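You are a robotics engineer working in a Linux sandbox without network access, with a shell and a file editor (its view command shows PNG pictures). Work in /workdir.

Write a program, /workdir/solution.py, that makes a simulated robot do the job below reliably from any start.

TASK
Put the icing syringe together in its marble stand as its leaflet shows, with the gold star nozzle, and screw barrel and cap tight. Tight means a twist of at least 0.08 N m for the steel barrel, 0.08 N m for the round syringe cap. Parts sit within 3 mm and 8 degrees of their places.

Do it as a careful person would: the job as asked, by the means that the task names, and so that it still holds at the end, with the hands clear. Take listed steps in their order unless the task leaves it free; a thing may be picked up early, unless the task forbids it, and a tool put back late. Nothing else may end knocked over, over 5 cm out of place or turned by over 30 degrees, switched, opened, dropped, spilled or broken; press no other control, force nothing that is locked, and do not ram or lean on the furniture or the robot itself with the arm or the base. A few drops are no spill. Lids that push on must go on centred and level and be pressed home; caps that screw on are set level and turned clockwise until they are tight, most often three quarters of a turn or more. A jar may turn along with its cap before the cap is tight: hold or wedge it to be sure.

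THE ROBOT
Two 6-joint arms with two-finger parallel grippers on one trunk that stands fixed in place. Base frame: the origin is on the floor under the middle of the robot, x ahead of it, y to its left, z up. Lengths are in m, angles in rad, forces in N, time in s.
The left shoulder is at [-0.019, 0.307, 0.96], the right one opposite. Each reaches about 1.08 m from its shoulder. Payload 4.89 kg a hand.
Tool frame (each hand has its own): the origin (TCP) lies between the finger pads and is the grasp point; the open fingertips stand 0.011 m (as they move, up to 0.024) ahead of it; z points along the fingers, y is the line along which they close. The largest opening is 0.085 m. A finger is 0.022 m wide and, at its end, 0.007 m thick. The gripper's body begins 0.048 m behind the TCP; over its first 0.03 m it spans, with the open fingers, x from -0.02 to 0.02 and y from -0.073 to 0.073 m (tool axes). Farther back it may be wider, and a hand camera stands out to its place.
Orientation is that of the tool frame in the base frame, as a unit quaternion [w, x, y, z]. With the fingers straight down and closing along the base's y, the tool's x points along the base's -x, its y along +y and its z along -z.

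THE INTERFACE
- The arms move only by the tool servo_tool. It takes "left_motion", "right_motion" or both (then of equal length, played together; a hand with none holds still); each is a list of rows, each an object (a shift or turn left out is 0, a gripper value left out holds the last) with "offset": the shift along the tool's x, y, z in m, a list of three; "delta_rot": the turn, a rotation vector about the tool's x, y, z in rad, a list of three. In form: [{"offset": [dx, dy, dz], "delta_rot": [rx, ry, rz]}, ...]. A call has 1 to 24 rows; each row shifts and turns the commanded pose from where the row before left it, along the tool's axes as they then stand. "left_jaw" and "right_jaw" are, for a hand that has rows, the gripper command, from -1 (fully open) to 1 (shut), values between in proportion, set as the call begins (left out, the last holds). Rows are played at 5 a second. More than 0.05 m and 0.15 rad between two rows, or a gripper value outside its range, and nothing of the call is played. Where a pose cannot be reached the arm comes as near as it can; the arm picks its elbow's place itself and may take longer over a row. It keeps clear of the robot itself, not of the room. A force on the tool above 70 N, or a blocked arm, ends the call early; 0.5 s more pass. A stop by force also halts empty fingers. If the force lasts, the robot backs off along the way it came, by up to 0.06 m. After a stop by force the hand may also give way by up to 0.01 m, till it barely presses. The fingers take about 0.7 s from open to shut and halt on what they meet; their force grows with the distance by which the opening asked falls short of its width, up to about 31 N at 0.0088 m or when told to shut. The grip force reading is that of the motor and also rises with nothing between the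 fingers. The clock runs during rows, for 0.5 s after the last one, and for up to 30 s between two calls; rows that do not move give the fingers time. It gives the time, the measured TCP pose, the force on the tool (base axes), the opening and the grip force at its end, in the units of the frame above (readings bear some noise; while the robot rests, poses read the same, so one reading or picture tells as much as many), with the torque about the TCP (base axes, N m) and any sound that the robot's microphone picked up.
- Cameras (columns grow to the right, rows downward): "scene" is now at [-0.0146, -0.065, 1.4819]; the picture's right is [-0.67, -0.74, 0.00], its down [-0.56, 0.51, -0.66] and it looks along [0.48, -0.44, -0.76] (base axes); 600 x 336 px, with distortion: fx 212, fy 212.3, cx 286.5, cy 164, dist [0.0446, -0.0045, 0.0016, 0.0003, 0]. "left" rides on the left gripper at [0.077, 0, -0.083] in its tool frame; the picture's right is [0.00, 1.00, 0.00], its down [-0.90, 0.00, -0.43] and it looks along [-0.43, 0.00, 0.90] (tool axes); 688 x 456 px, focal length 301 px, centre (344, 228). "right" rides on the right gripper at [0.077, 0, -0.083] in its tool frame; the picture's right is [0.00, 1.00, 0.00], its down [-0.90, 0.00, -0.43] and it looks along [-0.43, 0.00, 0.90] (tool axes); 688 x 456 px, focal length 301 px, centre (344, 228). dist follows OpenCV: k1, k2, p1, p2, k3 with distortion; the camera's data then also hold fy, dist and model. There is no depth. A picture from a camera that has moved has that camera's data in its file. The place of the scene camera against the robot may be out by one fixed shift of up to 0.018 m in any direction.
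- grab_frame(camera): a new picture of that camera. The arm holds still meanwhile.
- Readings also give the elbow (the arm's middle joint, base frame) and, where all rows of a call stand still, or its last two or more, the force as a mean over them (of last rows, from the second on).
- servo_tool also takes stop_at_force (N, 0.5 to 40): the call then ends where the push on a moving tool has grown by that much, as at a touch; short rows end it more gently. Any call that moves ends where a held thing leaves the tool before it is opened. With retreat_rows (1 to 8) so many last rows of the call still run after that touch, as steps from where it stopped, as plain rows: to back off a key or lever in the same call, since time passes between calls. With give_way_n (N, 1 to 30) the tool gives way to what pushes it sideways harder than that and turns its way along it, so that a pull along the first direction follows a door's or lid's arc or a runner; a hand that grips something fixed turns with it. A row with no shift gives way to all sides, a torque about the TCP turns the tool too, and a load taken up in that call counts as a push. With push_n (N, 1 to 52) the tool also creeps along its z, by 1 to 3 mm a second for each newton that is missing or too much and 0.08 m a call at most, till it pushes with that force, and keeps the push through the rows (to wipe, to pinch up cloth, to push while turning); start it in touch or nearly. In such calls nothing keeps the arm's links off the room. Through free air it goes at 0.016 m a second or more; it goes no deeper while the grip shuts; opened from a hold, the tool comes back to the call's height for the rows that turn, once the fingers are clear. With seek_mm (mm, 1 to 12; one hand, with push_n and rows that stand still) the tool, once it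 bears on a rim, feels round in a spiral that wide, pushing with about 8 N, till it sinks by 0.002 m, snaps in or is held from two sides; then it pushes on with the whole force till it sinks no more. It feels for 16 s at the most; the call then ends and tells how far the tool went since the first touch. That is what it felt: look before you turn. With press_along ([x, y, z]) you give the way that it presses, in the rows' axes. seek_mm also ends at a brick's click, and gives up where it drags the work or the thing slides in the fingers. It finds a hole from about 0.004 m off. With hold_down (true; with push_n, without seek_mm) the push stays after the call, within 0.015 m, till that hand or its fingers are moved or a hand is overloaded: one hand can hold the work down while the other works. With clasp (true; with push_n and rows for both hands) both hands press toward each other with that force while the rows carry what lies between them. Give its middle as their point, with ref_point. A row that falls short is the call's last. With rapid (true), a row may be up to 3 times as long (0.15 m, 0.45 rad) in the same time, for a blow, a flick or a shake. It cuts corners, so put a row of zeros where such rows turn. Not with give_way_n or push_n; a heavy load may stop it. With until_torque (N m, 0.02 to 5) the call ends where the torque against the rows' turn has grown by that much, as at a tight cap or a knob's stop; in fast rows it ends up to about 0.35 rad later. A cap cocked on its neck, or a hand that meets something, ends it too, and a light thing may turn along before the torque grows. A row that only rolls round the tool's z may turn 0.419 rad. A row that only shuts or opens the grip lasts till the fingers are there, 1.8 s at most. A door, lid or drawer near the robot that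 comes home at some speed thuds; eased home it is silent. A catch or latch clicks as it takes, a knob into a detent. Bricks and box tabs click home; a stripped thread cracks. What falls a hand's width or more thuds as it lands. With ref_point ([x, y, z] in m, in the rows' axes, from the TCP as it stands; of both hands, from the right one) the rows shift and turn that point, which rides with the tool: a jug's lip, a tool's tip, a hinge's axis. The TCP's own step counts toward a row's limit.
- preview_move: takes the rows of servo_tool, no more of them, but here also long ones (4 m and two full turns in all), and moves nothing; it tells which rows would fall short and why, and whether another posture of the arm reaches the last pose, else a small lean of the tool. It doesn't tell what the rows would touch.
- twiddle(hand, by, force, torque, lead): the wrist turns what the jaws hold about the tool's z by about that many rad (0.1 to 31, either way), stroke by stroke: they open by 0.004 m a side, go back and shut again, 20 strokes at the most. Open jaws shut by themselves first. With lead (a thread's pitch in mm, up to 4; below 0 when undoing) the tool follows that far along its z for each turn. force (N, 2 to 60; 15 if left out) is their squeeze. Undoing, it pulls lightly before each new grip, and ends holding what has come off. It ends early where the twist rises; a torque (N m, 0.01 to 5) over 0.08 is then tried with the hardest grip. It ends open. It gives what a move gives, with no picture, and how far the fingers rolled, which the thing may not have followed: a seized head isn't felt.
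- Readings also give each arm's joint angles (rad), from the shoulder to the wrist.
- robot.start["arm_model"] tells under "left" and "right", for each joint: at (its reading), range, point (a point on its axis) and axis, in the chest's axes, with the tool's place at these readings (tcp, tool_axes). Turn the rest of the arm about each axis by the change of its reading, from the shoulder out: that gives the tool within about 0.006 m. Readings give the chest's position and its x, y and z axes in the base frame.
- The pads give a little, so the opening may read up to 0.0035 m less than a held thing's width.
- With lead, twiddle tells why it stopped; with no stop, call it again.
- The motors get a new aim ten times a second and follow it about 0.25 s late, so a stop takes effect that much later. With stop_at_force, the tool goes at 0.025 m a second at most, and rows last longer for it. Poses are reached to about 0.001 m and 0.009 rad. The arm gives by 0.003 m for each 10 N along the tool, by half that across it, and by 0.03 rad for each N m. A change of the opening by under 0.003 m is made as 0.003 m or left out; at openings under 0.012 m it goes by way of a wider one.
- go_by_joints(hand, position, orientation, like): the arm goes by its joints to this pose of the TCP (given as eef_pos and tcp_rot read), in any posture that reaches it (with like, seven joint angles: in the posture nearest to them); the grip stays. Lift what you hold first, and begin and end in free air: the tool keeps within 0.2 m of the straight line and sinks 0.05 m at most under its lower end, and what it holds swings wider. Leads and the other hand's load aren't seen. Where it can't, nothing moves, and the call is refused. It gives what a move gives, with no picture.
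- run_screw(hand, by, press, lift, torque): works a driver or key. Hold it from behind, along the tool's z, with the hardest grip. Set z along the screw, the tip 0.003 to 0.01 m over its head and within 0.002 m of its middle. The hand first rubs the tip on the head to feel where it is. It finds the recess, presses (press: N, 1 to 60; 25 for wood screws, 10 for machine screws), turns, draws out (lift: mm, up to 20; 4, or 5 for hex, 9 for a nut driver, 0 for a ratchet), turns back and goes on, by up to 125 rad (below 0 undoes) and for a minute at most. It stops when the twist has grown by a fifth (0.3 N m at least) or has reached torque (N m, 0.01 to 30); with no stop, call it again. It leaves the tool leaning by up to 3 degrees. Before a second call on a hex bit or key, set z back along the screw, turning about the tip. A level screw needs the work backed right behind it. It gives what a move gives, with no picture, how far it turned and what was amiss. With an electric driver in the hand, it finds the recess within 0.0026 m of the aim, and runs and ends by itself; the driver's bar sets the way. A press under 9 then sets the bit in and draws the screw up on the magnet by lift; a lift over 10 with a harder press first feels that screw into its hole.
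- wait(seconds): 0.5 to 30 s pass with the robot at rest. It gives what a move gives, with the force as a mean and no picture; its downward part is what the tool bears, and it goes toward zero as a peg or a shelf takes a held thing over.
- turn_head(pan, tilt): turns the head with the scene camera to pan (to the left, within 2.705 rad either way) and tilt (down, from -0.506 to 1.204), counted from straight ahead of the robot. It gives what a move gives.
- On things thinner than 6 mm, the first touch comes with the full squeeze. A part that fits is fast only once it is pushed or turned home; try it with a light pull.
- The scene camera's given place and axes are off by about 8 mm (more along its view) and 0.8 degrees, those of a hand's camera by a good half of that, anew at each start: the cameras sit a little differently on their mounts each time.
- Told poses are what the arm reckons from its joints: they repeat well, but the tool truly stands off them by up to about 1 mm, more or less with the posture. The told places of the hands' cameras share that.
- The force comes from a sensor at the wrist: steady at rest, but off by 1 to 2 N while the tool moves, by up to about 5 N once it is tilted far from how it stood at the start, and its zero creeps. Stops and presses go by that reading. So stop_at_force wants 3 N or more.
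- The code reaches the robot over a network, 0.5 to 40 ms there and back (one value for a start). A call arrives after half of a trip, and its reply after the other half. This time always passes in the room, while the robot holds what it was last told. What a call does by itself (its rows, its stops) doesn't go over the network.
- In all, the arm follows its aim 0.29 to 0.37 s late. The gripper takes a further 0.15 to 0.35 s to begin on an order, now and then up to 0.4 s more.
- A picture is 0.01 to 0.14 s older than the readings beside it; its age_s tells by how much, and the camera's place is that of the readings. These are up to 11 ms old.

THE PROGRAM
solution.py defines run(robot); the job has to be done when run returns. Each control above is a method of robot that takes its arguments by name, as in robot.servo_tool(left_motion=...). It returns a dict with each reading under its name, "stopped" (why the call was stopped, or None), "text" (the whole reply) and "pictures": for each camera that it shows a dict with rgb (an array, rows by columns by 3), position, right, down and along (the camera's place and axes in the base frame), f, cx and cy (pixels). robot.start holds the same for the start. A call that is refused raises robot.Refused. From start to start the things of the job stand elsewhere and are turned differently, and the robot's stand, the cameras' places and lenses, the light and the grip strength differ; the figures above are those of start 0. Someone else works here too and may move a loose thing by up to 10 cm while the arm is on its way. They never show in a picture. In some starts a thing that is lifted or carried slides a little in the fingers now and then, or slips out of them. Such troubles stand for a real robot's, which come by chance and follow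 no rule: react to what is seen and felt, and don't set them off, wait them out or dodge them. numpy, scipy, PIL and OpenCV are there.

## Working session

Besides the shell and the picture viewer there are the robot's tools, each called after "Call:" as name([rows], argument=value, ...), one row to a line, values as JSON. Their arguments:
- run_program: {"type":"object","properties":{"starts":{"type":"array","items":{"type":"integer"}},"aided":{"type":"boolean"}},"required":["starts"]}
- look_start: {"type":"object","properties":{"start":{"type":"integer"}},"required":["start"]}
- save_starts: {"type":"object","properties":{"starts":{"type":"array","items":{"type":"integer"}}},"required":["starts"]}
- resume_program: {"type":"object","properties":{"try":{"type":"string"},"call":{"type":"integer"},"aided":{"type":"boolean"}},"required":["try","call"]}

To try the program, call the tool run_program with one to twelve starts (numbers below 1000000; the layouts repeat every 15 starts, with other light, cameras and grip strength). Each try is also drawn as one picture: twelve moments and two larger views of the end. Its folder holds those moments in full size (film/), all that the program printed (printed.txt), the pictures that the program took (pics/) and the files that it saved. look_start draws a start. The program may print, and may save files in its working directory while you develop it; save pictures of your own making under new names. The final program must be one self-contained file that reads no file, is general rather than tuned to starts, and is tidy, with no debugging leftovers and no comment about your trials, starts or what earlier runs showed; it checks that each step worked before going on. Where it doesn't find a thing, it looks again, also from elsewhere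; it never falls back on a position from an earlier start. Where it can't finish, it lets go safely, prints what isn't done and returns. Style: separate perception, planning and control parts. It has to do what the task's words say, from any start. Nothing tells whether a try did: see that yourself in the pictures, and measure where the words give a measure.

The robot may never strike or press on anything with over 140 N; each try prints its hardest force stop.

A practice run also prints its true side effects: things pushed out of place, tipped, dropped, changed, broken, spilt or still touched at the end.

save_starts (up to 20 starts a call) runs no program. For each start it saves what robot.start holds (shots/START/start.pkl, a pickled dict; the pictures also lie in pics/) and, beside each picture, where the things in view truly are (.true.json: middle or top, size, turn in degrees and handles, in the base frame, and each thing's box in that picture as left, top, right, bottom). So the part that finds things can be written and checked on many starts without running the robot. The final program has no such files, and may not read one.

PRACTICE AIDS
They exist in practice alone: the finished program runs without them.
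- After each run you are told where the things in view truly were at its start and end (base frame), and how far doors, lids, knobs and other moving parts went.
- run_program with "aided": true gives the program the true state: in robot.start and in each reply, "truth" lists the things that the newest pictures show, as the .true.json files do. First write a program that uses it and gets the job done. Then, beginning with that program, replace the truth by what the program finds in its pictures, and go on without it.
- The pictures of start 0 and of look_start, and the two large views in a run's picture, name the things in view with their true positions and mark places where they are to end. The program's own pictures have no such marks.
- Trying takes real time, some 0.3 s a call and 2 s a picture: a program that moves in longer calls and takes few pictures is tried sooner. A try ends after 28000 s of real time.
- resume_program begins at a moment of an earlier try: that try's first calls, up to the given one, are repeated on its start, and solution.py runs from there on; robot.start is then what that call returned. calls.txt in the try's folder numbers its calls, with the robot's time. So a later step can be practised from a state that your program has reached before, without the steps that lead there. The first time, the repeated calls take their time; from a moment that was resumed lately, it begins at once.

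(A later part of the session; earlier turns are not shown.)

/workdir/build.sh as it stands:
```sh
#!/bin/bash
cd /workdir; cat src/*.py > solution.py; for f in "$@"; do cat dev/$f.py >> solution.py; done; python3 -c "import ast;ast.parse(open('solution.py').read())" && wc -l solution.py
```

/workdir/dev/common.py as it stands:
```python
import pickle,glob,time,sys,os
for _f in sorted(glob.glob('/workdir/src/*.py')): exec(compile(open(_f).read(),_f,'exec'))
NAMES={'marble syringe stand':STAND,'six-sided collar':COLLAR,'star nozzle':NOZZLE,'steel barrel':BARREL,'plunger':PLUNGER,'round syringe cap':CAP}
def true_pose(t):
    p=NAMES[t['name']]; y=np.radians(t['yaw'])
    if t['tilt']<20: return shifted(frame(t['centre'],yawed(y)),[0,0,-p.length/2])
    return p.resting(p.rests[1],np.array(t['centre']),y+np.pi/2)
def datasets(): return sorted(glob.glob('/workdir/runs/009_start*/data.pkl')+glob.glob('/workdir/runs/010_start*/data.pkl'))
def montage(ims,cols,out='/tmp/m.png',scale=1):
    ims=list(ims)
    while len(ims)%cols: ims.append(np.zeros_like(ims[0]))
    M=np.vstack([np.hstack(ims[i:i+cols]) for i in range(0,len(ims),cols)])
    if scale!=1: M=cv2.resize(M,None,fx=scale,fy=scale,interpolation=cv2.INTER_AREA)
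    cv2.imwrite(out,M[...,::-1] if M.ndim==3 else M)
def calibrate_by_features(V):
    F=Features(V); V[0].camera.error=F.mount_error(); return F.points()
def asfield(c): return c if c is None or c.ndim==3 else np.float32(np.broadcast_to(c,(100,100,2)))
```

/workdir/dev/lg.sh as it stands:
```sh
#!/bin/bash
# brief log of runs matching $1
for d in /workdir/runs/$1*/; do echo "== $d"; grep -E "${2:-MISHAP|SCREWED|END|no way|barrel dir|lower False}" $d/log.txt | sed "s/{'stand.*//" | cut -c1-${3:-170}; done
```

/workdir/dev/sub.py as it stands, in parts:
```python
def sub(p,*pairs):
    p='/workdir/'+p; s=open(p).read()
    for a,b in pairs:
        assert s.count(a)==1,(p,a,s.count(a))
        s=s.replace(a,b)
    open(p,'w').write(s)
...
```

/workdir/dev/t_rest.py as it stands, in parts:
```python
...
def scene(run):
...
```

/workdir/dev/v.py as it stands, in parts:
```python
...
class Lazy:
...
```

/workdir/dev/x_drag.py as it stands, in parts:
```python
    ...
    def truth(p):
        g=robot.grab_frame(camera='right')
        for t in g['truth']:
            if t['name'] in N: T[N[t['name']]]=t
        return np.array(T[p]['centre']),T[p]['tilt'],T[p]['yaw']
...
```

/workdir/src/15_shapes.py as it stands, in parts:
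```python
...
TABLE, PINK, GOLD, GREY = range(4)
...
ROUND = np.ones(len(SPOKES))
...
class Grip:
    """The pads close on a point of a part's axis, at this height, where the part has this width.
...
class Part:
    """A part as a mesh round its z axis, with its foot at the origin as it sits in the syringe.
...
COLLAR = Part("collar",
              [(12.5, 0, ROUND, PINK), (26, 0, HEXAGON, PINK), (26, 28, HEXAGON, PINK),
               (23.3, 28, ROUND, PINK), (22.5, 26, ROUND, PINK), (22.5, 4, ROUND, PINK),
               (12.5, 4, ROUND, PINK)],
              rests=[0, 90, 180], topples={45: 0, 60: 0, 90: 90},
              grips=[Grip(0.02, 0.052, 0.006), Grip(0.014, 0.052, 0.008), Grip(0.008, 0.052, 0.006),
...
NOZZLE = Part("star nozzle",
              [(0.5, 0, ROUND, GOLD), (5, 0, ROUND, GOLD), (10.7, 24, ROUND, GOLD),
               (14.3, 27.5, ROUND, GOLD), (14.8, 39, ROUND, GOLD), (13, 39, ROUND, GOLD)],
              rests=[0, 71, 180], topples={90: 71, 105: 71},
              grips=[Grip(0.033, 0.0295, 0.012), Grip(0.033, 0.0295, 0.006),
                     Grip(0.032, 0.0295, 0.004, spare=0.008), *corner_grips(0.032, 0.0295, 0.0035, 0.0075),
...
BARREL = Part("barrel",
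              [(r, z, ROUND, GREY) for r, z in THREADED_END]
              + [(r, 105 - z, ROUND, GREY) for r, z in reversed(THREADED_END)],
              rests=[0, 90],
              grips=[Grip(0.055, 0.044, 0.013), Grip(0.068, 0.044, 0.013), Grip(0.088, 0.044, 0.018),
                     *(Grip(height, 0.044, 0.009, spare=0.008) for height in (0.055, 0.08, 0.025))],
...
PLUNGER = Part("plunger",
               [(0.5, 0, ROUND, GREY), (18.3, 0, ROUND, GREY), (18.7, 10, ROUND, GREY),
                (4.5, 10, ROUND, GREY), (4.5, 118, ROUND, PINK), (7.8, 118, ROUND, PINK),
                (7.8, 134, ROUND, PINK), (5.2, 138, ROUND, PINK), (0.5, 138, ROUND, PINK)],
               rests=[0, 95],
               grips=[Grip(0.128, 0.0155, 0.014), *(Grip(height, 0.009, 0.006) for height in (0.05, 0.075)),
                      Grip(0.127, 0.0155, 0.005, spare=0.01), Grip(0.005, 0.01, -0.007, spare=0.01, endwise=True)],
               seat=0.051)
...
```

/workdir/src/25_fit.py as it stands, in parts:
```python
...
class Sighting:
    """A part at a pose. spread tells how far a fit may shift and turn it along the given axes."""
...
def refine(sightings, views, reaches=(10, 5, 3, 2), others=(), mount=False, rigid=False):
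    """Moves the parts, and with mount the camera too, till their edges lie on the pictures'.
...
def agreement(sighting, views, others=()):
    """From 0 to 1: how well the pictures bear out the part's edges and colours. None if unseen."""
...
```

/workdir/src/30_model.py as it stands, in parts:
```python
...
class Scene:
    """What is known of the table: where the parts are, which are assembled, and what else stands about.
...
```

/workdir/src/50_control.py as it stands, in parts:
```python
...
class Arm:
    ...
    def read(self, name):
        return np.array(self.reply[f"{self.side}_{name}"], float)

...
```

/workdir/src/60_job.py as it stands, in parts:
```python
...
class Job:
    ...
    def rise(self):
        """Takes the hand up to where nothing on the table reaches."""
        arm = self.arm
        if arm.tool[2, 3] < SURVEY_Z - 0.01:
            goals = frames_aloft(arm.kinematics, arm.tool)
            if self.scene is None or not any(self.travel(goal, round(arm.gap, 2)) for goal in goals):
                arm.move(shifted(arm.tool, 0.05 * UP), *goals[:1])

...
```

View /tmp/m.png

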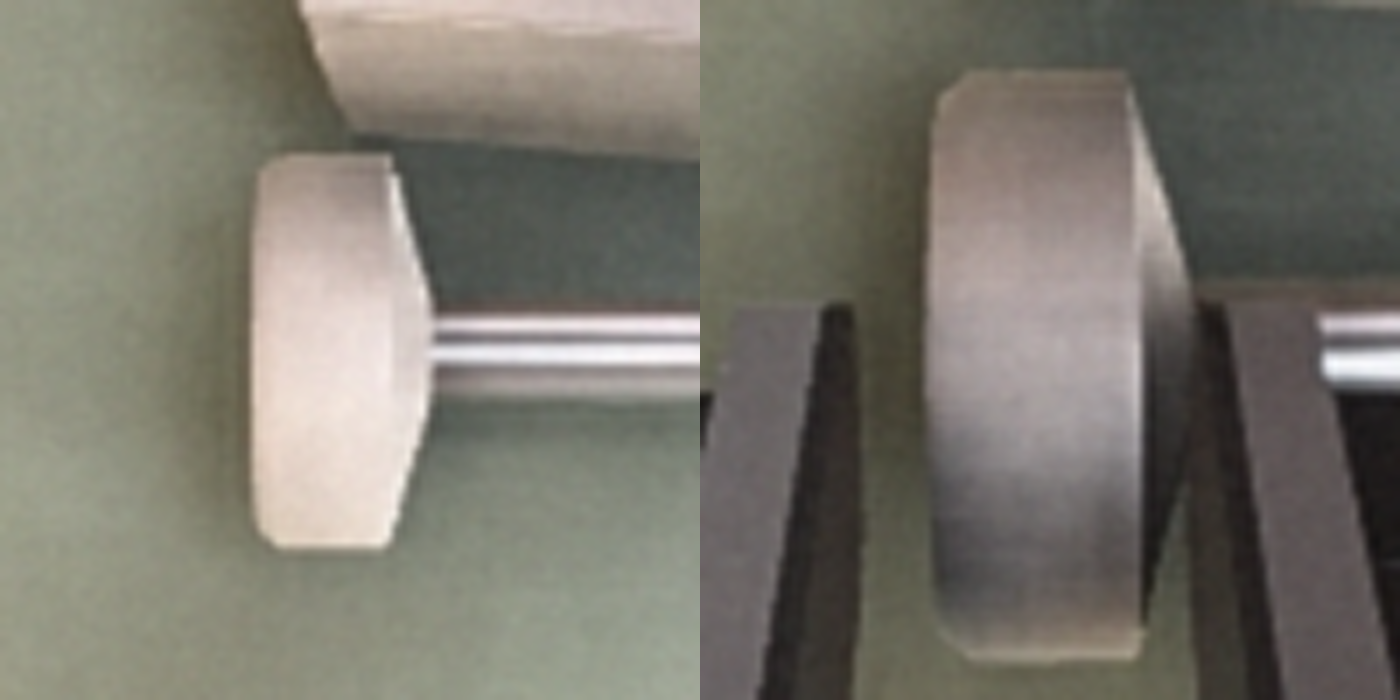

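```bash
cd /workdir; cat src/30_model.py; cat dev/sub.py; ls dev
```

```text
def height_map(grid, clutter, sightings):
    """How high the clutter and the parts stand, on cells half as wide as the grid's."""
    fine = grid.finer(2)
    heights = np.float32(grid.at(clutter, fine.points))
    for sighting in sightings:
        faces = carry(sighting.pose, sighting.part.faces)
        drawn = np.zeros_like(heights)
        for face in faces[np.argsort(faces[..., 2].max(1))]:
            cv2.fillConvexPoly(drawn, np.int32(fine.cells(face)[:, ::-1]), face[:, 2].max())
        heights = np.maximum(heights, drawn)
    return heights


class Scene:
    """What is known of the table: where the parts are, which are assembled, and what else stands about.

    clutter is the height of other things on each cell, and fixtures is that as first seen with no
    part missing. bare tells where the table's top shows, and inland how far its edge is.
    """

    def __init__(self, centre):
        self.centre, self.grid = centre, Grid.around(centre, 1.3, 0.005)
        self.seen, self.done = {}, []
        self.empty = np.full((self.grid.size,) * 2, TABLE_Z)
        self.clutter = self.fixtures = self.empty
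        self.bare, self.inland = np.zeros(self.empty.shape, bool), np.zeros(self.empty.shape)

    @property
    def to_do(self):
        return ASSEMBLY[len(self.done):]

    @property
    def missing(self):
        return [part for part in [STAND, *self.to_do] if part not in self.seen]

    def others(self, *parts):
        return [sighting for part, sighting in self.seen.items() if part not in parts]

    def seat(self, part):
        """The part's frame once it is set in place, on the axis of the part that takes it."""
        stand = self.seen[STAND].pose
        return frame([*self.seen[RECEIVER[part]].middle[:2], stand[2, 3] + part.seat], stand[:3, :3])

    def top(self, *parts):
        return max(self.seen[part].pose[2, 3] + part.length for part in parts)

    def is_seated(self, part):
        sighting = self.seen[part]
        off = sighting.middle - part.middle(self.seat(part))
        return (np.linalg.norm(off[:2]) < 0.005 and -0.004 - part.thread < off[2] < 0.004
                and sighting.tilt < np.radians(7))

    def add_to_assembly(self, part):
        seat = self.seat(part)
        self.seen[part] = Sighting(part, frame([*self.seen[part].middle[:2], seat[2, 3] - part.thread], seat[:3, :3]))
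        self.done.append(part)

    def identify(self, volume):
        """Finds the stand with what sits in it, then the loose parts."""
        earlier = self.seen
        self.seen = {part: earlier[part] for part in [STAND, *self.done] if part in earlier}
        if not self.seen or not self.stand_is_there(volume.views):
            stand = detect(STAND, volume, [], TABLE_Z)
            if stand is None or stand.score < LEAST_SCORE[STAND]:
                self.seen = {}
                return
            self.seen = {part: Sighting(part, shifted(stand.pose, (part.seat - part.thread) * UP))
                         for part in [STAND, *self.done]}
        for part in self.to_do:
            others, is_next = self.others(part), part is self.to_do[0]
            occupied = height_map(self.grid, self.fixtures, others)[::2, ::2]
            best = detect(part, volume, others, occupied)
            if is_next and self.fixtures is not self.empty:
                best = likeliest([best, self.sight_in_seat(part, volume.views),
                                  detect(part, volume, others, occupied, fallen=True)])
            if best and best.score >= LEAST_SCORE[part]:
                self.seen[part] = best
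            elif part in earlier and not is_next:
                self.seen[part] = earlier[part]  # Still to be kept clear of; it is measured before it is taken.

    def stand_is_there(self, views):
        try:
            self.track_assembly(views, 0.01)
        except Mishap:
            return False
        return (agreement(self.seen[STAND], views, self.others(STAND)) or 0.0) > LEAST_SCORE[STAND]

    def sight_in_seat(self, part, views):
        """The part standing straight in its seat, unless it fits clearly better askew or perched on it."""
        seat, others = self.seat(part), self.others(part)
        straight = locate(Sighting(part, seat, SEATED), views, np.outer([0, -part.thread], UP), others)
        askew = locate(Sighting(part, seat, LOOSE), views, np.outer([0, 0.006, 0.012, 0.019], UP), others)
        best = askew if askew.score > straight.score + 0.15 else straight
        best.score -= 50 * max(np.linalg.norm((best.middle - part.middle(seat))[:2]) - 0.003, 0)
        return best

    def map_table(self, volume):
        """Notes the table's extent, and the things on it that are no parts."""
        self.clutter = clutter_heights(volume, self.others(), Features(volume.views).points())
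        if self.fixtures is self.empty and not self.missing:
            self.fixtures = self.clutter
        self.bare, outline = table_area(volume)
        self.inland = self.grid.step * ndimage.distance_transform_edt(outline)
        if self.seen:
            self.centre = np.mean([sighting.middle[:2] for sighting in self.others()], 0)

    def track(self, part, views, limit):
        """Measures a loose part again where it was last seen."""
        old, others = self.seen[part], self.others(part)
        new = Sighting(part, old.pose)
        refine([new], views, (8, 5, 3, 2), others)
        score = agreement(new, views, others)
        if score is not None:
            if score < LEAST_KNOWN_SCORE or np.linalg.norm(new.middle - old.middle) > limit:
                raise Mishap(f"the {part.name} is no longer where it was")
            self.seen[part] = new
        return self.seen[part]

    def track_askew(self, part, views):
        """Measures a part that has come to lie askew or on something."""
        shifts = 0.004 * np.concatenate([np.zeros((1, 3)), np.eye(3), -np.eye(3)])
        sighting = locate(self.seen[part], views, shifts, self.others(part))
        if sighting.score < LEAST_SCORE[part]:
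            raise Mishap(f"the {part.name} is not where it seemed to be")
        self.seen[part] = replace(sighting, spread=RESTING)

    def track_assembly(self, views, limit, held=()):
        """Measures the stand again, as one body with what is assembled in it."""
        group = [Sighting(part, self.seen[part].pose) for part in [*self.done[::-1], STAND]]
        others = [*self.others(*(sighting.part for sighting in [*group, *held])), *held]
        if len(views) == 1:  # One picture tells little about the distance, so that is left as it was.
            group[0].spread, group[0].axes = ACROSS_SIGHT, facing(group[0].middle - views[0].pose[:3, 3])
        refine(group, views, (8, 5, 3, 2), others, rigid=True)
        scores = [score for sighting in group if (score := agreement(sighting, views, others + group)) is not None]
        shift = group[0].middle - self.seen[group[0].part].middle
        if np.linalg.norm(shift) > limit or max(scores, default=1.0) < 0.38:
            raise Mishap("the stand is no longer where it was")
        for sighting in group:
            self.seen[sighting.part] = Sighting(sighting.part, shifted(sighting.pose, -shift * UP))

    def check_seated(self, part, views):
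        """Measures the assembly, and makes sure that the part sits in its place on it."""
        self.seen[part] = Sighting(part, self.seat(part))
        self.track_assembly(views, 0.01)
        self.seen[part] = self.sight_in_seat(part, views)
        if self.seen[part].score < 0.7 * LEAST_SCORE[part] or not self.is_seated(part):
            raise Mishap(f"the {part.name} does not sit in its place")


class Load:
    """A held part: its frame in the hand, and that frame as the hand's camera shows it."""

    def __init__(self, sighting, grip, planned, view):
        """The pads centre and square the part; it keeps its place and its lean between them."""
        self.part, self.contact = sighting.part, grip.height * UP
        found = invert(view.tool) @ sighting.pose
        lean = Rotation.from_matrix(found[:3, :3] @ planned[:3, :3].T).as_rotvec() * [0, 1, 0]
        rotation = turn(lean) @ planned[:3, :3]
        self.in_hand = frame(self.contact_at(found) * [1, 0, 1] - rotation @ self.contact, rotation)
        self.shown = self.sight(self.in_hand, 0.003, view)
        self.in_hand[1, 3] += (self.shown.middle - self.part.middle(self.in_hand))[1]

    def contact_at(self, pose):
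        return carry(pose, self.contact[None])[0]

    def sight(self, in_hand, slide, view):
        """The part in the tool's frame, as one picture shows it. It may have slid so far."""
        spread = IN_HAND * [1, 1, 1, *[1 if self.part.length > 0.1 else 0.01] * 3]
        shifts = [(x, 0, z) for x, z in itertools.product(np.arange(-slide, slide + 1e-4, 0.003), repeat=2)]
        sighting = locate(Sighting(self.part, view.tool @ in_hand, spread, view.tool[:3, :3]), [view], shifts)
        return replace(sighting, pose=invert(view.tool) @ sighting.pose)

    def follow(self, view, trusting):
        """Measures how the part has slid between the pads. Gives how far.

        One picture tells little about the distance, so unless it is trusted, a small shift along
        the line of sight does not count.
        """
        before, shown = self.shown, self.sight(self.shown.pose, 0.009, view)
        if shown.score < 0.8 * before.score:
            shown = self.sight(before.pose, 0.027, view)
        old, new, eye = self.contact_at(before.pose), self.contact_at(shown.pose), view.mount[:3, 3]
        slide, across = np.linalg.norm([new - old, np.cross(new - old, unit(old - eye))], axis=1)
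        if trusting or slide > 0.008 or across > 0.0016:
            self.in_hand, self.shown = shown.pose @ invert(before.pose) @ self.in_hand, shown
        return slide
def sub(p,*pairs):
    p='/workdir/'+p; s=open(p).read()
    for a,b in pairs:
        assert s.count(a)==1,(p,a,s.count(a))
        s=s.replace(a,b)
    open(p,'w').write(s)
def between(p,a,b,new):
    p='/workdir/'+p; s=open(p).read(); i=s.index(a); j=s.index(b,i) if b else len(s)
    open(p,'w').write(s[:i]+new+s[j:])
base.py
cal.pkl
collect.py
common.py
debug.py
exp.py
flip.py
idx.py
lg.sh
lint.py
margins.py
mat.py
mk_hand.py
mk_surv.py
mont.py
pr.sh
rect.py
stress.py
sub.py
surv
t1.py
t2.py
t_all.py
t_bulk.py
t_cal.py
t_col.py
t_det.py
t_det2.py
t_dims.py
t_ends.py
t_false.py
t_hand.py
t_hand2.py
t_head.py
t_id.py
t_miss.py
t_over.py
t_plan.py
t_rank.py
t_rest.py
t_surv.py
t_zoom.py
v.py
x_drag.py
```

```bash
cd /workdir; cat src/28_scene.py; cat dev/v.py
```

```text
def table_area(volume):
    """The cells where bare table was seen, and those within the table's outline."""
    bare = ndimage.binary_opening(volume.shares[0, TABLE] * volume.counts[0] > 0.7, iterations=2)
    labels, count = ndimage.label(bare)
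    sizes = np.bincount(labels.ravel())[1:]
    bare = np.isin(labels, 1 + np.flatnonzero(sizes > 0.1 * sizes.max(initial=0)))
    outline = np.zeros(bare.shape, np.uint8)
    if count:
        cv2.fillConvexPoly(outline, cv2.convexHull(cv2.findNonZero(np.uint8(bare))), 1)
    return bare, outline > 0


def work_centre(view, spot):
    """The middle of the bare table round the pink parts, if that spot is table and they show."""
    view, grid = View(view.picture, Camera(), view.tool, view.gap), IN_REACH.finer(4)
    learn_table_colour([view], spot)
    flat = view.flatten(view.materials * view.clear[..., None], grid, TABLE_Z + 0.015)
    pink = ndimage.binary_opening(ndimage.binary_fill_holes(flat[..., PINK] > 0.5), iterations=2)
    labels, count = ndimage.label(pink)
    places = []
    for label in range(1, count + 1):
        blob = labels == label
        ring = ndimage.binary_dilation(blob, iterations=6) & ~ndimage.binary_dilation(blob, iterations=3)
        if 0.0012 < blob.sum() * grid.step ** 2 < 0.007 and flat[ring, TABLE].mean() > 0.45:
            places.append(grid.points[blob].mean(0))
    if not places:
        return None
    near = np.linalg.norm(grid.points - np.median(places, 0), axis=-1) < 0.3
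    return grid.points[near & (flat[..., TABLE] > 0.5)].mean(0)


def is_propped(sighting, grid, occupied):
    """Whether the part touches anything but the table."""
    points = carry(sighting.pose, sighting.part.centres)
    heights = grid.at(ndimage.maximum_filter(occupied, 3), points)
    return np.any((heights > TABLE_Z + 0.003) & (points[:, 2] < heights + 0.004))


def detect(part, volume, others, occupied, fallen=False):
    """The sighting of the part that the pictures bear out best, or None.

    occupied tells up to which height each cell is known to be taken by other things.
    A part that may have fallen is looked for on top of things and leaning against them instead.
    """
    def fit(pose, spread):
        sighting = Sighting(part, pose, spread)
        refine([sighting], volume.views, others=others)
        if sighting.is_possible(others) and (not fallen or is_propped(sighting, volume.grid, occupied)):
            sighting.score = (agreement(sighting, volume.views, others) or 0.0) - 0.06 * (spread is LOOSE)
        return sighting

    ways = [(tilt, 0.0, RESTING) for tilt in part.rests]
    if fallen:
        ways = [(tilt, height, LOOSE) for tilt in part.rests for height in (0.018, 0.035, 0.05, 0.064)]
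        ways += [(tilt, height, LOOSE) for tilt in (25, 48, 70, 112, 133, 155) for height in (0.0, 0.04)]
    near = np.linalg.norm(volume.grid.points - volume.grid.points.mean((0, 1)), axis=-1) < 0.5
    floor = np.where(table_area(volume)[1] & near, occupied, np.inf)
    found = [fit(pose, spread) for tilt, height, spread in ways
             for pose in volume.candidates(part, tilt, TABLE_Z + height, floor)]
    for rough in sorted(found, key=lambda sighting: -sighting.score)[:3]:  # Colours tell the heading only roughly.
        period, pivot = 2 * np.pi if np.sin(rough.tilt) > 0.2 else part.spin_period, frame(rough.middle)
        if rough.score > 0.7 * likeliest(found).score:
            found += [fit(pivot @ frame(rotation=yawed(yaw)) @ invert(pivot) @ rough.pose, rough.spread)
                      for yaw in np.arange(0, period, np.radians(20))]
    return likeliest(found)


def leaflet_heights(grid, points):
    """How high the leaning sheet on which most of the points lie stands over each cell."""
    nothing = np.zeros((grid.size,) * 2)
    if len(points) < 60:
        return nothing
    first, second, third = points[np.random.default_rng(0).integers(len(points), size=(3, 400))]
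    normals = unit(np.cross(second - first, third - first))
    fits = np.abs(normals @ points.T - np.sum(normals * first, 1)[:, None]) < 0.003
    fits &= np.abs(np.abs(normals[:, 2:]) - 0.55) < 0.2
    sheet = points[fits[fits.sum(1).argmax()]]
    if len(sheet) < 60:
        return nothing
    *slope, level = np.linalg.lstsq(np.column_stack([sheet[:, :2], np.ones(len(sheet))]), sheet[:, 2], rcond=None)[0]
    across, heights = unit([slope[1], -slope[0]]), grid.points @ slope + level - TABLE_Z + 0.015
    left, right = np.percentile(sheet[:, :2] @ across, [3, 97]) + [-0.04, 0.04]
    under = (grid.points @ across > left) & (grid.points @ across < right) & (heights > 0.003) & (heights < 0.3)
    return np.where(under, heights, nothing)


def clutter_heights(volume, sightings, points):
    """How high other things than the parts may stand in each cell.

    A place is taken as filled unless some picture shows the table through it. Pictures can't
    bound large things in that way, so those are cut down to the triangulated points on them.
    """
    grid, votes = volume.grid, []
    for view in volume.views:
        faces = [carry(view.pose, sighting.faces_toward(view)[0]) for sighting in sightings]
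        usable = view.clear * ~view.cover([face for group in faces for face in group], 3)
        votes.append(np.stack([view.materials[..., TABLE] * usable, usable], -1))
    heights, filled = np.zeros((grid.size,) * 2), True
    for height in np.arange(0.006, 0.3, 0.008):
        table, total = np.moveaxis(sum(view.flatten(vote, grid, TABLE_Z + height)
                                       for view, vote in zip(volume.views, votes)), -1, 0)
        filled = filled & (table < 0.7) & (total > (1.5 if height < 0.1 else -1))
        heights[filled] = height + 0.004
    for sighting in sightings:
        body, footprint = carry(sighting.pose, sighting.part.centres), np.zeros(heights.shape, np.uint8)
        cv2.fillConvexPoly(footprint, cv2.convexHull(np.int32(grid.cells(body)[:, ::-1])), 1)
        heights[footprint > 0] = np.minimum(heights[footprint > 0], max(body[:, 2].min() - TABLE_Z - 0.003, 0))
    heights = ndimage.grey_closing(ndimage.grey_opening(heights, 3), 3)
    bound = 0.1 * ndimage.binary_erosion(table_area(volume)[1], iterations=3)
    points = points[(points[:, 2] > TABLE_Z + 0.01) & (points[:, 2] < TABLE_Z + 0.3)]
    neighbours = np.sum(np.linalg.norm(points[:, None] - points, axis=-1) < 0.03, 1)
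    for point in points[(neighbours > 3) & (points[:, 2] > TABLE_Z + 0.05)]:
        distance = np.linalg.norm(grid.points - point[:2], axis=-1)
        bound = np.maximum(bound, point[2] - TABLE_Z + 0.03 - 1.3 * distance)
    heights, leaflet = np.minimum(heights, bound), leaflet_heights(grid, points[neighbours > 3])
    return TABLE_Z + np.where(leaflet > np.where(heights > 0, 0, 0.03), leaflet, heights)


def rim_gleam(pose, end, view):
    """How much the far rim of this end (0 or 1) of the lying barrel outshines both its sides.

    A chamfer there faces upward and catches the light, while a flat rim mirrors the table.
    Gives None if the rim is not in sight.
    """
    centre, outward = barrel_mouth(pose, end)
    sight = unit(view.pose[:3, 3] - centre)
    far = unit(outward * (sight @ outward) - sight)
    angles = np.linspace(-0.7, 0.7, 15)[:, None, None]
    spokes = np.cos(angles) * far + np.sin(angles) * np.cross(outward, far)
    pixels = view.project(centre + np.arange(0.012, 0.027, 0.00025)[:, None] * spokes)
    if sight @ outward < 0.3 or sample(view.clear, pixels).min() < 0.99:
        return None
    shades = sample(view.shades, pixels).mean(-1)
    inner, outer = np.minimum.accumulate(shades, 1), np.minimum.accumulate(shades[:, ::-1], 1)[:, ::-1]
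    return np.mean(np.max(shades - np.maximum(inner, outer), 1))
# viewer: python3 dev/v.py RUN i j k ... [-o] (overlay of beliefs) [-c cols] [-s scale]
import sys
exec(open('/workdir/dev/common.py').read())
def loadrun(r):
    f=r if r.endswith('.pkl') else sorted(glob.glob('/workdir/runs/%s*/views.pkl'%r))[-1]
    d=pickle.load(open(f,'rb')); V=[]
    col={v['side']:v['colour'] for v in d['views'] if v['colour'] is not None}
    return d,col
class Lazy:
    def __init__(s,r,final=False):
        s.d,s.col=loadrun(r); s.c={}; s.raw=s.d['views']; s.final=final
    def __len__(s): return len(s.raw)
    def __getitem__(s,i):
        if isinstance(i,slice): return [s[j] for j in range(len(s))[i]]
        if i not in s.c:
            v=s.raw[i]; err=v['error']
            if s.final or not err.any(): err=[w for w in s.raw if w['side']==v['side']][-1]['error']
            V=View(v['pic'],Camera(err.copy(),asfield(s.col.get(v['side']))),v['tool'],v['gap']); V.tag=v['tag']; V.time=v['time']
            V.truth={NAMES[t['name']]:t for t in v['truth']}; P={p.name:p for p in NAMES.values()}
            V.seen={P[n]:Sighting(P[n],q) for n,q in v['seen'].items()}; s.c[i]=V
        return s.c[i]
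def draw(v,sightings=(),gamma=.75,label=None):
    im=np.uint8(255*(v.rgb/255)**gamma).copy()
    for s in sightings:
        e=find_edges(s,v,2,sightings)
        if e is not None:
            for p,o in zip(v.pixels(e[0]),e[5]): cv2.circle(im,tuple(np.int32(p*16)),16,(0,0,255) if o else (0,255,255),-1,cv2.LINE_AA,4)
    if label: cv2.putText(im,label,(4,18),0,.6,(255,255,0),2)
    return im
def crop(v,s,size=340,over=True,others=(),pad=14,label=None,pts=None):
    P=v.project(carry(s.pose,s.part.centres) if pts is None else pts); c=(P.max(0)+P.min(0))/2; z=size/((P.max(0)-P.min(0)).max()+pad)
    A=np.array([[z,0,size/2-z*c[0]],[0,z,size/2-z*c[1]]]); im=cv2.warpAffine(np.uint8(255*(v.rgb/255)**.7),A,(size,size),flags=cv2.INTER_CUBIC)
    e=find_edges(s,v,2,others) if over else None
    if e is not None:
        for p,o in zip((v.pixels(e[0])-c)*z+size/2,e[5]): cv2.circle(im,tuple(np.int32(p*16)),14,(0,0,255) if o else (0,255,255),-1,cv2.LINE_AA,4)
    if label: cv2.putText(im,label,(4,16),0,.5,(255,255,0),1,cv2.LINE_AA)
    return im
if __name__=='__main__':
    a=sys.argv[1:]; opt=lambda k,d:(lambda i:(a.pop(i),a.pop(i))[1])(a.index(k)) if k in a else d
    cols=int(opt('-c',2)); sc=float(opt('-s',1)); over='-o' in a; a=[x for x in a if x!='-o']
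    L=Lazy(a[0]); montage([draw(L[int(i)],list(L[int(i)].seen.values()) if over else (),label=i+' '+L[int(i)].tag) for i in a[1:]],cols,scale=sc)
```

```bash
cd /workdir; cat > dev/t_pl.py <<'E'
import sys
src=open('/workdir/dev/v.py').read().split("if __name__")[0]; exec(src)
OLD=PLUNGER
def mk(p): return Part("plunger",[(r,z,ROUND,GREY) for r,z in p]+[(4.5, 118, ROUND, PINK), (7.8, 118, ROUND, PINK),(7.8, 134, ROUND, PINK), (5.2, 138, ROUND, PINK), (0.5, 138, ROUND, PINK)],rests=[0,95])
models={'old':mk([(0.5,0),(18.3,0),(18.7,10),(4.5,10)]),'new':mk([(0.5,0),(17,0),(18.5,1.5),(18.5,12),(4.5,16)]),'new2':mk([(0.5,0),(17,0),(18.5,1.5),(18.5,11),(4.5,15)]),'new3':mk([(0.5,0),(18.3,0),(18.5,12),(4.5,16)])}
for run in sys.argv[1:]:
    L=Lazy(run,True)
    idx=[i for i,v in enumerate(L.raw) if v['tag'].startswith('survey')]
    groups=[[i for i in range(a,a+8) if i in idx] for a in idx if a-1 not in idx]
    sets=[g for g in groups[:1]+groups[-1:]]+[[i] for i,v in enumerate(L.raw) if v['tag']=='pick plunger'][:2]
    for g in sets:
        V=[L[i] for i in g]; last=L[min(g[-1]+4,len(L)-1)] if len(g)>1 else V[0]
        if OLD not in last.seen: continue
        oth=[s for p,s in last.seen.items() if p is not OLD]; out=[]
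        for k,m in models.items():
            s=Sighting(m,last.seen[OLD].pose); refine([s],V,(5,3,2,2),oth)
            out.append('%s %.2f %s'%(k,agreement(s,V,oth) or 0,np.round((s.middle-V[-1].truth[OLD]['centre'])*1000,1) if OLD in V[-1].truth else ''))
        print(run,g[0],len(g),'t%d'%np.degrees(s.tilt),' | '.join(out))
E
python3 dev/t_pl.py 026_start95 026_start94 026_start93 026_start92 2>&1 | tail -30; ls runs | grep 026
```

```text
026_start95 1 8 t0 old 0.74 [-0.4  0.  -0. ] | new 0.75 [-0.7  0.2 -0. ] | new2 0.75 [-0.6  0.1 -0. ] | new3 0.75 [-0.6  0.1 -0. ]
026_start95 141 8 t94 old 0.68 [-0.8  0.9  0.5] | new 0.74 [-0.7  0.6  0.5] | new2 0.72 [-0.7  0.8  0.5] | new3 0.77 [-0.8  0.7  0.5]
026_start95 88 1 t0 old 0.82 [-0.3 -0.1  0. ] | new 0.82 [-0.4 -0.1  0. ] | new2 0.82 [-0.3 -0.2  0. ] | new3 0.82 [-0.4 -0.1  0. ]
026_start95 89 1 t0 old 0.70 [-0.1 -0.8 -0. ] | new 0.72 [-0.4 -0.7  0. ] | new2 0.71 [-0.3 -0.8 -0. ] | new3 0.73 [-0.4 -0.7 -0. ]
026_start94 1 8 t0 old 0.67 [ 0.6 -0.8  0. ] | new 0.68 [ 0.4 -0.8  0. ] | new2 0.68 [ 0.5 -0.8  0. ] | new3 0.68 [ 0.5 -0.8  0. ]
026_start94 99 8 t0 old 0.80 [ 0.6 -0.5 -0. ] | new 0.79 [ 0.7 -0.6 -0. ] | new2 0.80 [ 0.6 -0.6 -0. ] | new3 0.79 [ 0.6 -0.6 -0. ]
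026_start94 90 1 t0 old 0.65 [ 0.4 -0.6  0. ] | new 0.65 [-0.3 -0.6  0. ] | new2 0.63 [-0.1 -0.5  0. ] | new3 0.64 [-0.2 -0.6  0. ]
026_start94 91 1 t0 old 0.51 [ 0.6 -0.7  0. ] | new 0.61 [-0.5 -0.7 -0. ] | new2 0.56 [-0.1 -0.7 -0. ] | new3 0.57 [-0.6 -0.8 -0. ]
026_start93 1 8 t0 old 0.73 [1.1 0.3 0. ] | new 0.77 [0.7 0.4 0. ] | new2 0.76 [0.8 0.3 0. ] | new3 0.77 [0.8 0.3 0. ]
026_start93 85 8 t0 old 0.83 [ 0.8  0.8 -0. ] | new 0.84 [ 0.8  0.8 -0. ] | new2 0.84 [ 0.8  0.8 -0. ] | new3 0.84 [ 0.9  0.8 -0. ]
026_start93 52 1 t0 old 0.89 [1.3 0.6 0. ] | new 0.87 [1.2 0.6 0. ] | new2 0.89 [1.3 0.6 0. ] | new3 0.85 [1.2 0.6 0. ]
026_start93 53 1 t0 old 0.80 [1.4 0.4 0. ] | new 0.79 [1.2 0.4 0. ] | new2 0.79 [1.2 0.4 0. ] | new3 0.79 [1.3 0.4 0. ]
026_start92 1 8 t0 old 0.72 [ 0.4 -1.1  0. ] | new 0.76 [ 0.1 -1.2  0. ] | new2 0.76 [ 0.2 -1.2  0. ] | new3 0.75 [ 0.2 -1.2  0. ]
026_start92 65 8 t0 old 0.74 [ 0.4 -1.   0. ] | new 0.77 [ 0.2 -1.1  0. ] | new2 0.76 [ 0.2 -1.1  0. ] | new3 0.76 [ 0.2 -1.1  0. ]
026_start92 84 1 t0 old 0.81 [ 0.1 -0.9  0. ] | new 0.81 [-0.3 -0.9  0. ] | new2 0.81 [-0.2 -1.   0. ] | new3 0.81 [-0.2 -0.9  0. ]
026_start92 85 1 t0 old 0.64 [-0.  -1.4  0. ] | new 0.66 [-0.6 -1.4  0. ] | new2 0.64 [-0.4 -1.4  0. ] | new3 0.67 [-0.5 -1.4  0. ]
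026_start92
026_start93
026_start94
026_start95
026_start96
026_start97
```

```bash
cd /workdir; python3 - <<'E'
exec(open('dev/sub.py').read())
sub('src/15_shapes.py',("(18.7, 10, ROUND, GREY),\n                (4.5, 10, ROUND, GREY)","(18.5, 12, ROUND, GREY),\n                (4.5, 16, ROUND, GREY)"),
 ("Grip(0.127, 0.0155, 0.005, spare=0.01), Grip(0.005, 0.01, -0.007, spare=0.01, endwise=True)],","Grip(0.127, 0.0155, 0.005, spare=0.01), Grip(0.008, 0.015, -0.007, spare=0.01, endwise=True)],"))
E
cat > dev/resume3.py <<'E'

# ---- resume with collar, nozzle and barrel done (development only) ----
_fw=Job.find_work
def _fw2(self):
    self.arm=self.arms[0]; self.rise(); self.scene=Scene(np.array([.6,-.5])); self.scene.done=[COLLAR,NOZZLE,BARREL]
Job.find_work=_fw2
E
./build.sh debug resume3; sed -n 380,390p runs/026_start95/calls.txt;  dev/lg.sh 026_start94 "TRANSFER collar|MISHAP|track collar|identify [0-9]|closer" | head -20
```

```text
2065 solution.py
380 694.3 s grab_frame
381 694.3 s preview_move
382 697.2 s servo_tool
383 697.2 s grab_frame
384 697.2 s preview_move
385 699.9 s servo_tool
386 699.9 s grab_frame
387 726.4 s preview_move
388 731.5 s servo_tool
389 731.5 s preview_move
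390 731.5 s grab_frame
== /workdir/runs/026_start94/
  27.8 identify 8 | lar 0.82 t0 [0.8, -0.6, 0.0] T0 | zle 0.39 t0 [-1.8, 0.5, 0.5] T0 | rel 0.61 t89 [1.0, -0.0, -0.1] T90 | ger 0.66 t0 [0.0, -0.5, 0.0] T0 | cap 0.89 t0
  58.2 TRANSFER collar right g0 final [33.1, -0.0, 0.0] [24.0, 0.0, 0.0]
  58.2 track collar pick col 0.88 [0.6, -0.4, 0.0] at [617.6, 62.6]
  62.5 MISHAP in pick collar the fingers touched something beside the collar TRUE [0.654, 0.029, 0.754] 0
  93.9 identify 8 | lar 0.85 t0 [1.1, -0.3, 0.0] T0 | zle 0.34 t0 [-0.8, -2.3, 0.5] T0 | rel 0.63 t90 [0.7, -0.1, -0.1] T90 | ger 0.74 t0 [0.5, -0.6, 0.0] T0 | cap 0.88 t
 128.1 TRANSFER collar right g0 final [-21.9, 0.0, 0.0] [24.0, 0.0, 0.0]
 128.1 track collar pick col 0.89 [1.0, -0.4, 0.0] at [655.0, 28.6]
 132.5 track collar pick col 0.72 [1.2, -0.7, -0.0] at [655.2, 28.3]
 140.4 MISHAP in transfer collar forced drop of the collar TRUE [0.684, 0.022, 0.754] 0
 170.6 identify 8 | lar 0.86 t0 [0.7, 0.1, 0.0] T0 | zle 0.34 t0 [1.0, -2.2, 0.5] T0 | rel 0.64 t90 [0.9, 0.2, -0.1] T90 | ger 0.75 t0 [0.5, -0.5, 0.0] T0 | cap 0.87 t0 [
 202.3 TRANSFER collar right g0 final [-6.7, -0.0, 0.0] [24.0, 0.0, 0.0]
 202.3 track collar pick col 0.90 [0.5, -0.2, 0.0] at [684.5, 21.8]
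 206.7 track collar pick col 0.73 [0.8, -0.1, -0.0] at [684.8, 21.9]
 246.7 MISHAP in transfer star nozzle forced drop of the star nozzle TRUE [0.706, 0.099, 0.759] 180
 276.9 identify 8 | zle 0.52 t179 [0.8, -0.9, 0.5] T180 | rel 0.61 t90 [0.8, 0.2, -0.1] T90 | ger 0.74 t0 [0.5, -0.3, 0.0] T0 | cap 0.87 t0 [0.5, -0.5, 0.5] T0
 350.1 identify 8 | zle 0.66 t71 [-0.3, -0.1, 0.1] T71 | rel 0.64 t89 [0.9, 0.1, -0.1] T90 | ger 0.75 t0 [0.4, -0.5, 0.0] T0 | cap 0.86 t0 [0.6, -0.7, 0.5] T0
 443.3 MISHAP in transfer barrel forced drop of the barrel TRUE [0.66, 0.019, 0.762] 90
 475.6 identify 8 | rel 0.61 t90 [0.5, 0.6, -0.1] T90 | ger 0.73 t0 [0.4, -0.6, 0.0] T0 | cap 0.86 t0 [0.6, -0.4, 0.5] T0
 709.6 MISHAP in transfer cap forced drop of the cap TRUE [0.867, -0.086, 0.749] 0
```

Call:
resume_program(try="026_start95", call=384, aided=true)

```text
start 95: the program ran to its end; ended at 954 s after 136 calls; force stops 0; side effects: none; picture: runs/027_start95/film.png
truly, at the start (base frame, m): marble syringe stand middle [0.567, -0.481, 0.765], turned 175.0 degrees; six-sided collar middle [0.429, -0.379, 0.754], turned 151.0 degrees; star nozzle middle [0.535, -0.374, 0.759], turned -85.0 degrees; plunger middle [0.72, -0.669, 0.809], turned 23.0 degrees; steel barrel middle [0.423, -0.559, 0.762], turned -61.0 degrees; round syringe cap middle [0.52, -0.635, 0.749], turned 180.0 degrees; hulled strawberry middle [0.465, -0.821, 0.761], turned -90.0 degrees; hulled strawberry middle [0.465, -0.875, 0.761], turned -20.0 degrees; hulled strawberry middle [0.465, -0.929, 0.761], turned 50.0 degrees; hulled strawberry middle [0.525, -0.821, 0.761], turned 120.0 degrees; strawberry plate middle [0.495, -0.875, 0.744], turned -90.0 degrees; hulled strawberry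 middle [0.525, -0.875, 0.761], turned -170.0 degrees; hulled strawberry middle [0.525, -0.929, 0.761], turned -100.0 degrees
truly, at the end (base frame, m): marble syringe stand middle [0.567, -0.481, 0.765], turned 175.0 degrees; six-sided collar middle [0.567, -0.481, 0.79], turned 52.0 degrees; star nozzle middle [0.567, -0.481, 0.771], turned -85.0 degrees; plunger middle [0.566, -0.481, 0.86], turned 140.0 degrees; steel barrel middle [0.567, -0.481, 0.833], turned -86.0 degrees; round syringe cap middle [0.567, -0.481, 0.881], turned 7.0 degrees; plain nozzle middle [0.685, -0.36, 0.767], turned -90.0 degrees; nozzle block middle [0.655, -0.36, 0.758], turned -90.0 degrees; icing syringe leaflet middle [0.894, -0.563, 0.873], turned -91.0 degrees; hulled strawberry middle [0.525, -0.821, 0.761], turned 120.0 degrees
The syringe is assembled; barrel and cap are tight.
```

```bash
cd /workdir; dev/lg.sh 027_start95 "TRANSFER|MISHAP|grip pl|inhand|identify|lower|SHOVE" | cut -c1-200
```

```text
== /workdir/runs/027_start95/
 723.5 identify 8 | ger 0.79 t94 [0.3, 0.6, -0.5] T95 | cap 0.94 t0 [-0.8, -0.2, 0.5] T0
 737.0 TRANSFER plunger right g4 to t95 [1.0, -5.0, -30.0] [-0.0, -5.0, 0.0]
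 742.9 grip plunger g 14.8 F [2.5, -0.4, -0.3] tw -0.007
 742.9 inhand plunger 0.84 d [0.5, 1.2, -1.1] rot [-0.0, -0.0, 0.0] true [-0.1, 1.7, -0.8]
 748.6 inhand plunger 0.64 d [-0.2, 0.2, -0.1] rot [0.1, 0.0, -0.1] true [-0.8, 1.0, 0.2]
 748.6 inhand plunger 0.64 d [-0.2, 0.2, -0.1] rot [0.1, 0.0, -0.1] true [-0.8, 1.0, 0.2]
 756.0 lower True foot-target [0.8, -0.1, -0.1] F [0.4, -0.9, 1.5]
 763.3 TRANSFER plunger right g3 final [-90.0, 0.0, 5.0] [40.1, -0.0, -90.0]
 769.1 grip plunger g 15.6 F [0.0, -0.6, 0.7] tw -0.021
 769.1 inhand plunger 0.77 d [-1.2, 0.3, 1.6] rot [-0.0, -0.0, -0.0] true [-0.5, -0.2, 0.5]
 780.3 inhand plunger 0.67 d [-2.0, 0.3, 0.2] rot [-0.0, -0.3, 0.0] true [0.6, 0.5, -1.9]
 788.8 lower True foot-target [-0.9, -0.3, 1.0] F [3.7, -1.7, 1.3]
 815.5 TRANSFER cap right g1 final [0.2, -0.0, 0.0] [9.9, -0.0, 0.0]
 821.9 inhand cap 0.84 d [-0.4, 0.1, 0.6] rot [0.0, 0.0, 0.0] true [-0.4, 0.7, -0.5]
 825.9 inhand cap 0.70 d [-0.7, 0.1, 0.3] rot [0.0, 0.0, 0.0] true [-0.1, 0.3, -0.3]
 831.6 lower True foot-target [0.7, -0.0, 0.2] F [-0.2, -0.3, 1.7]
```

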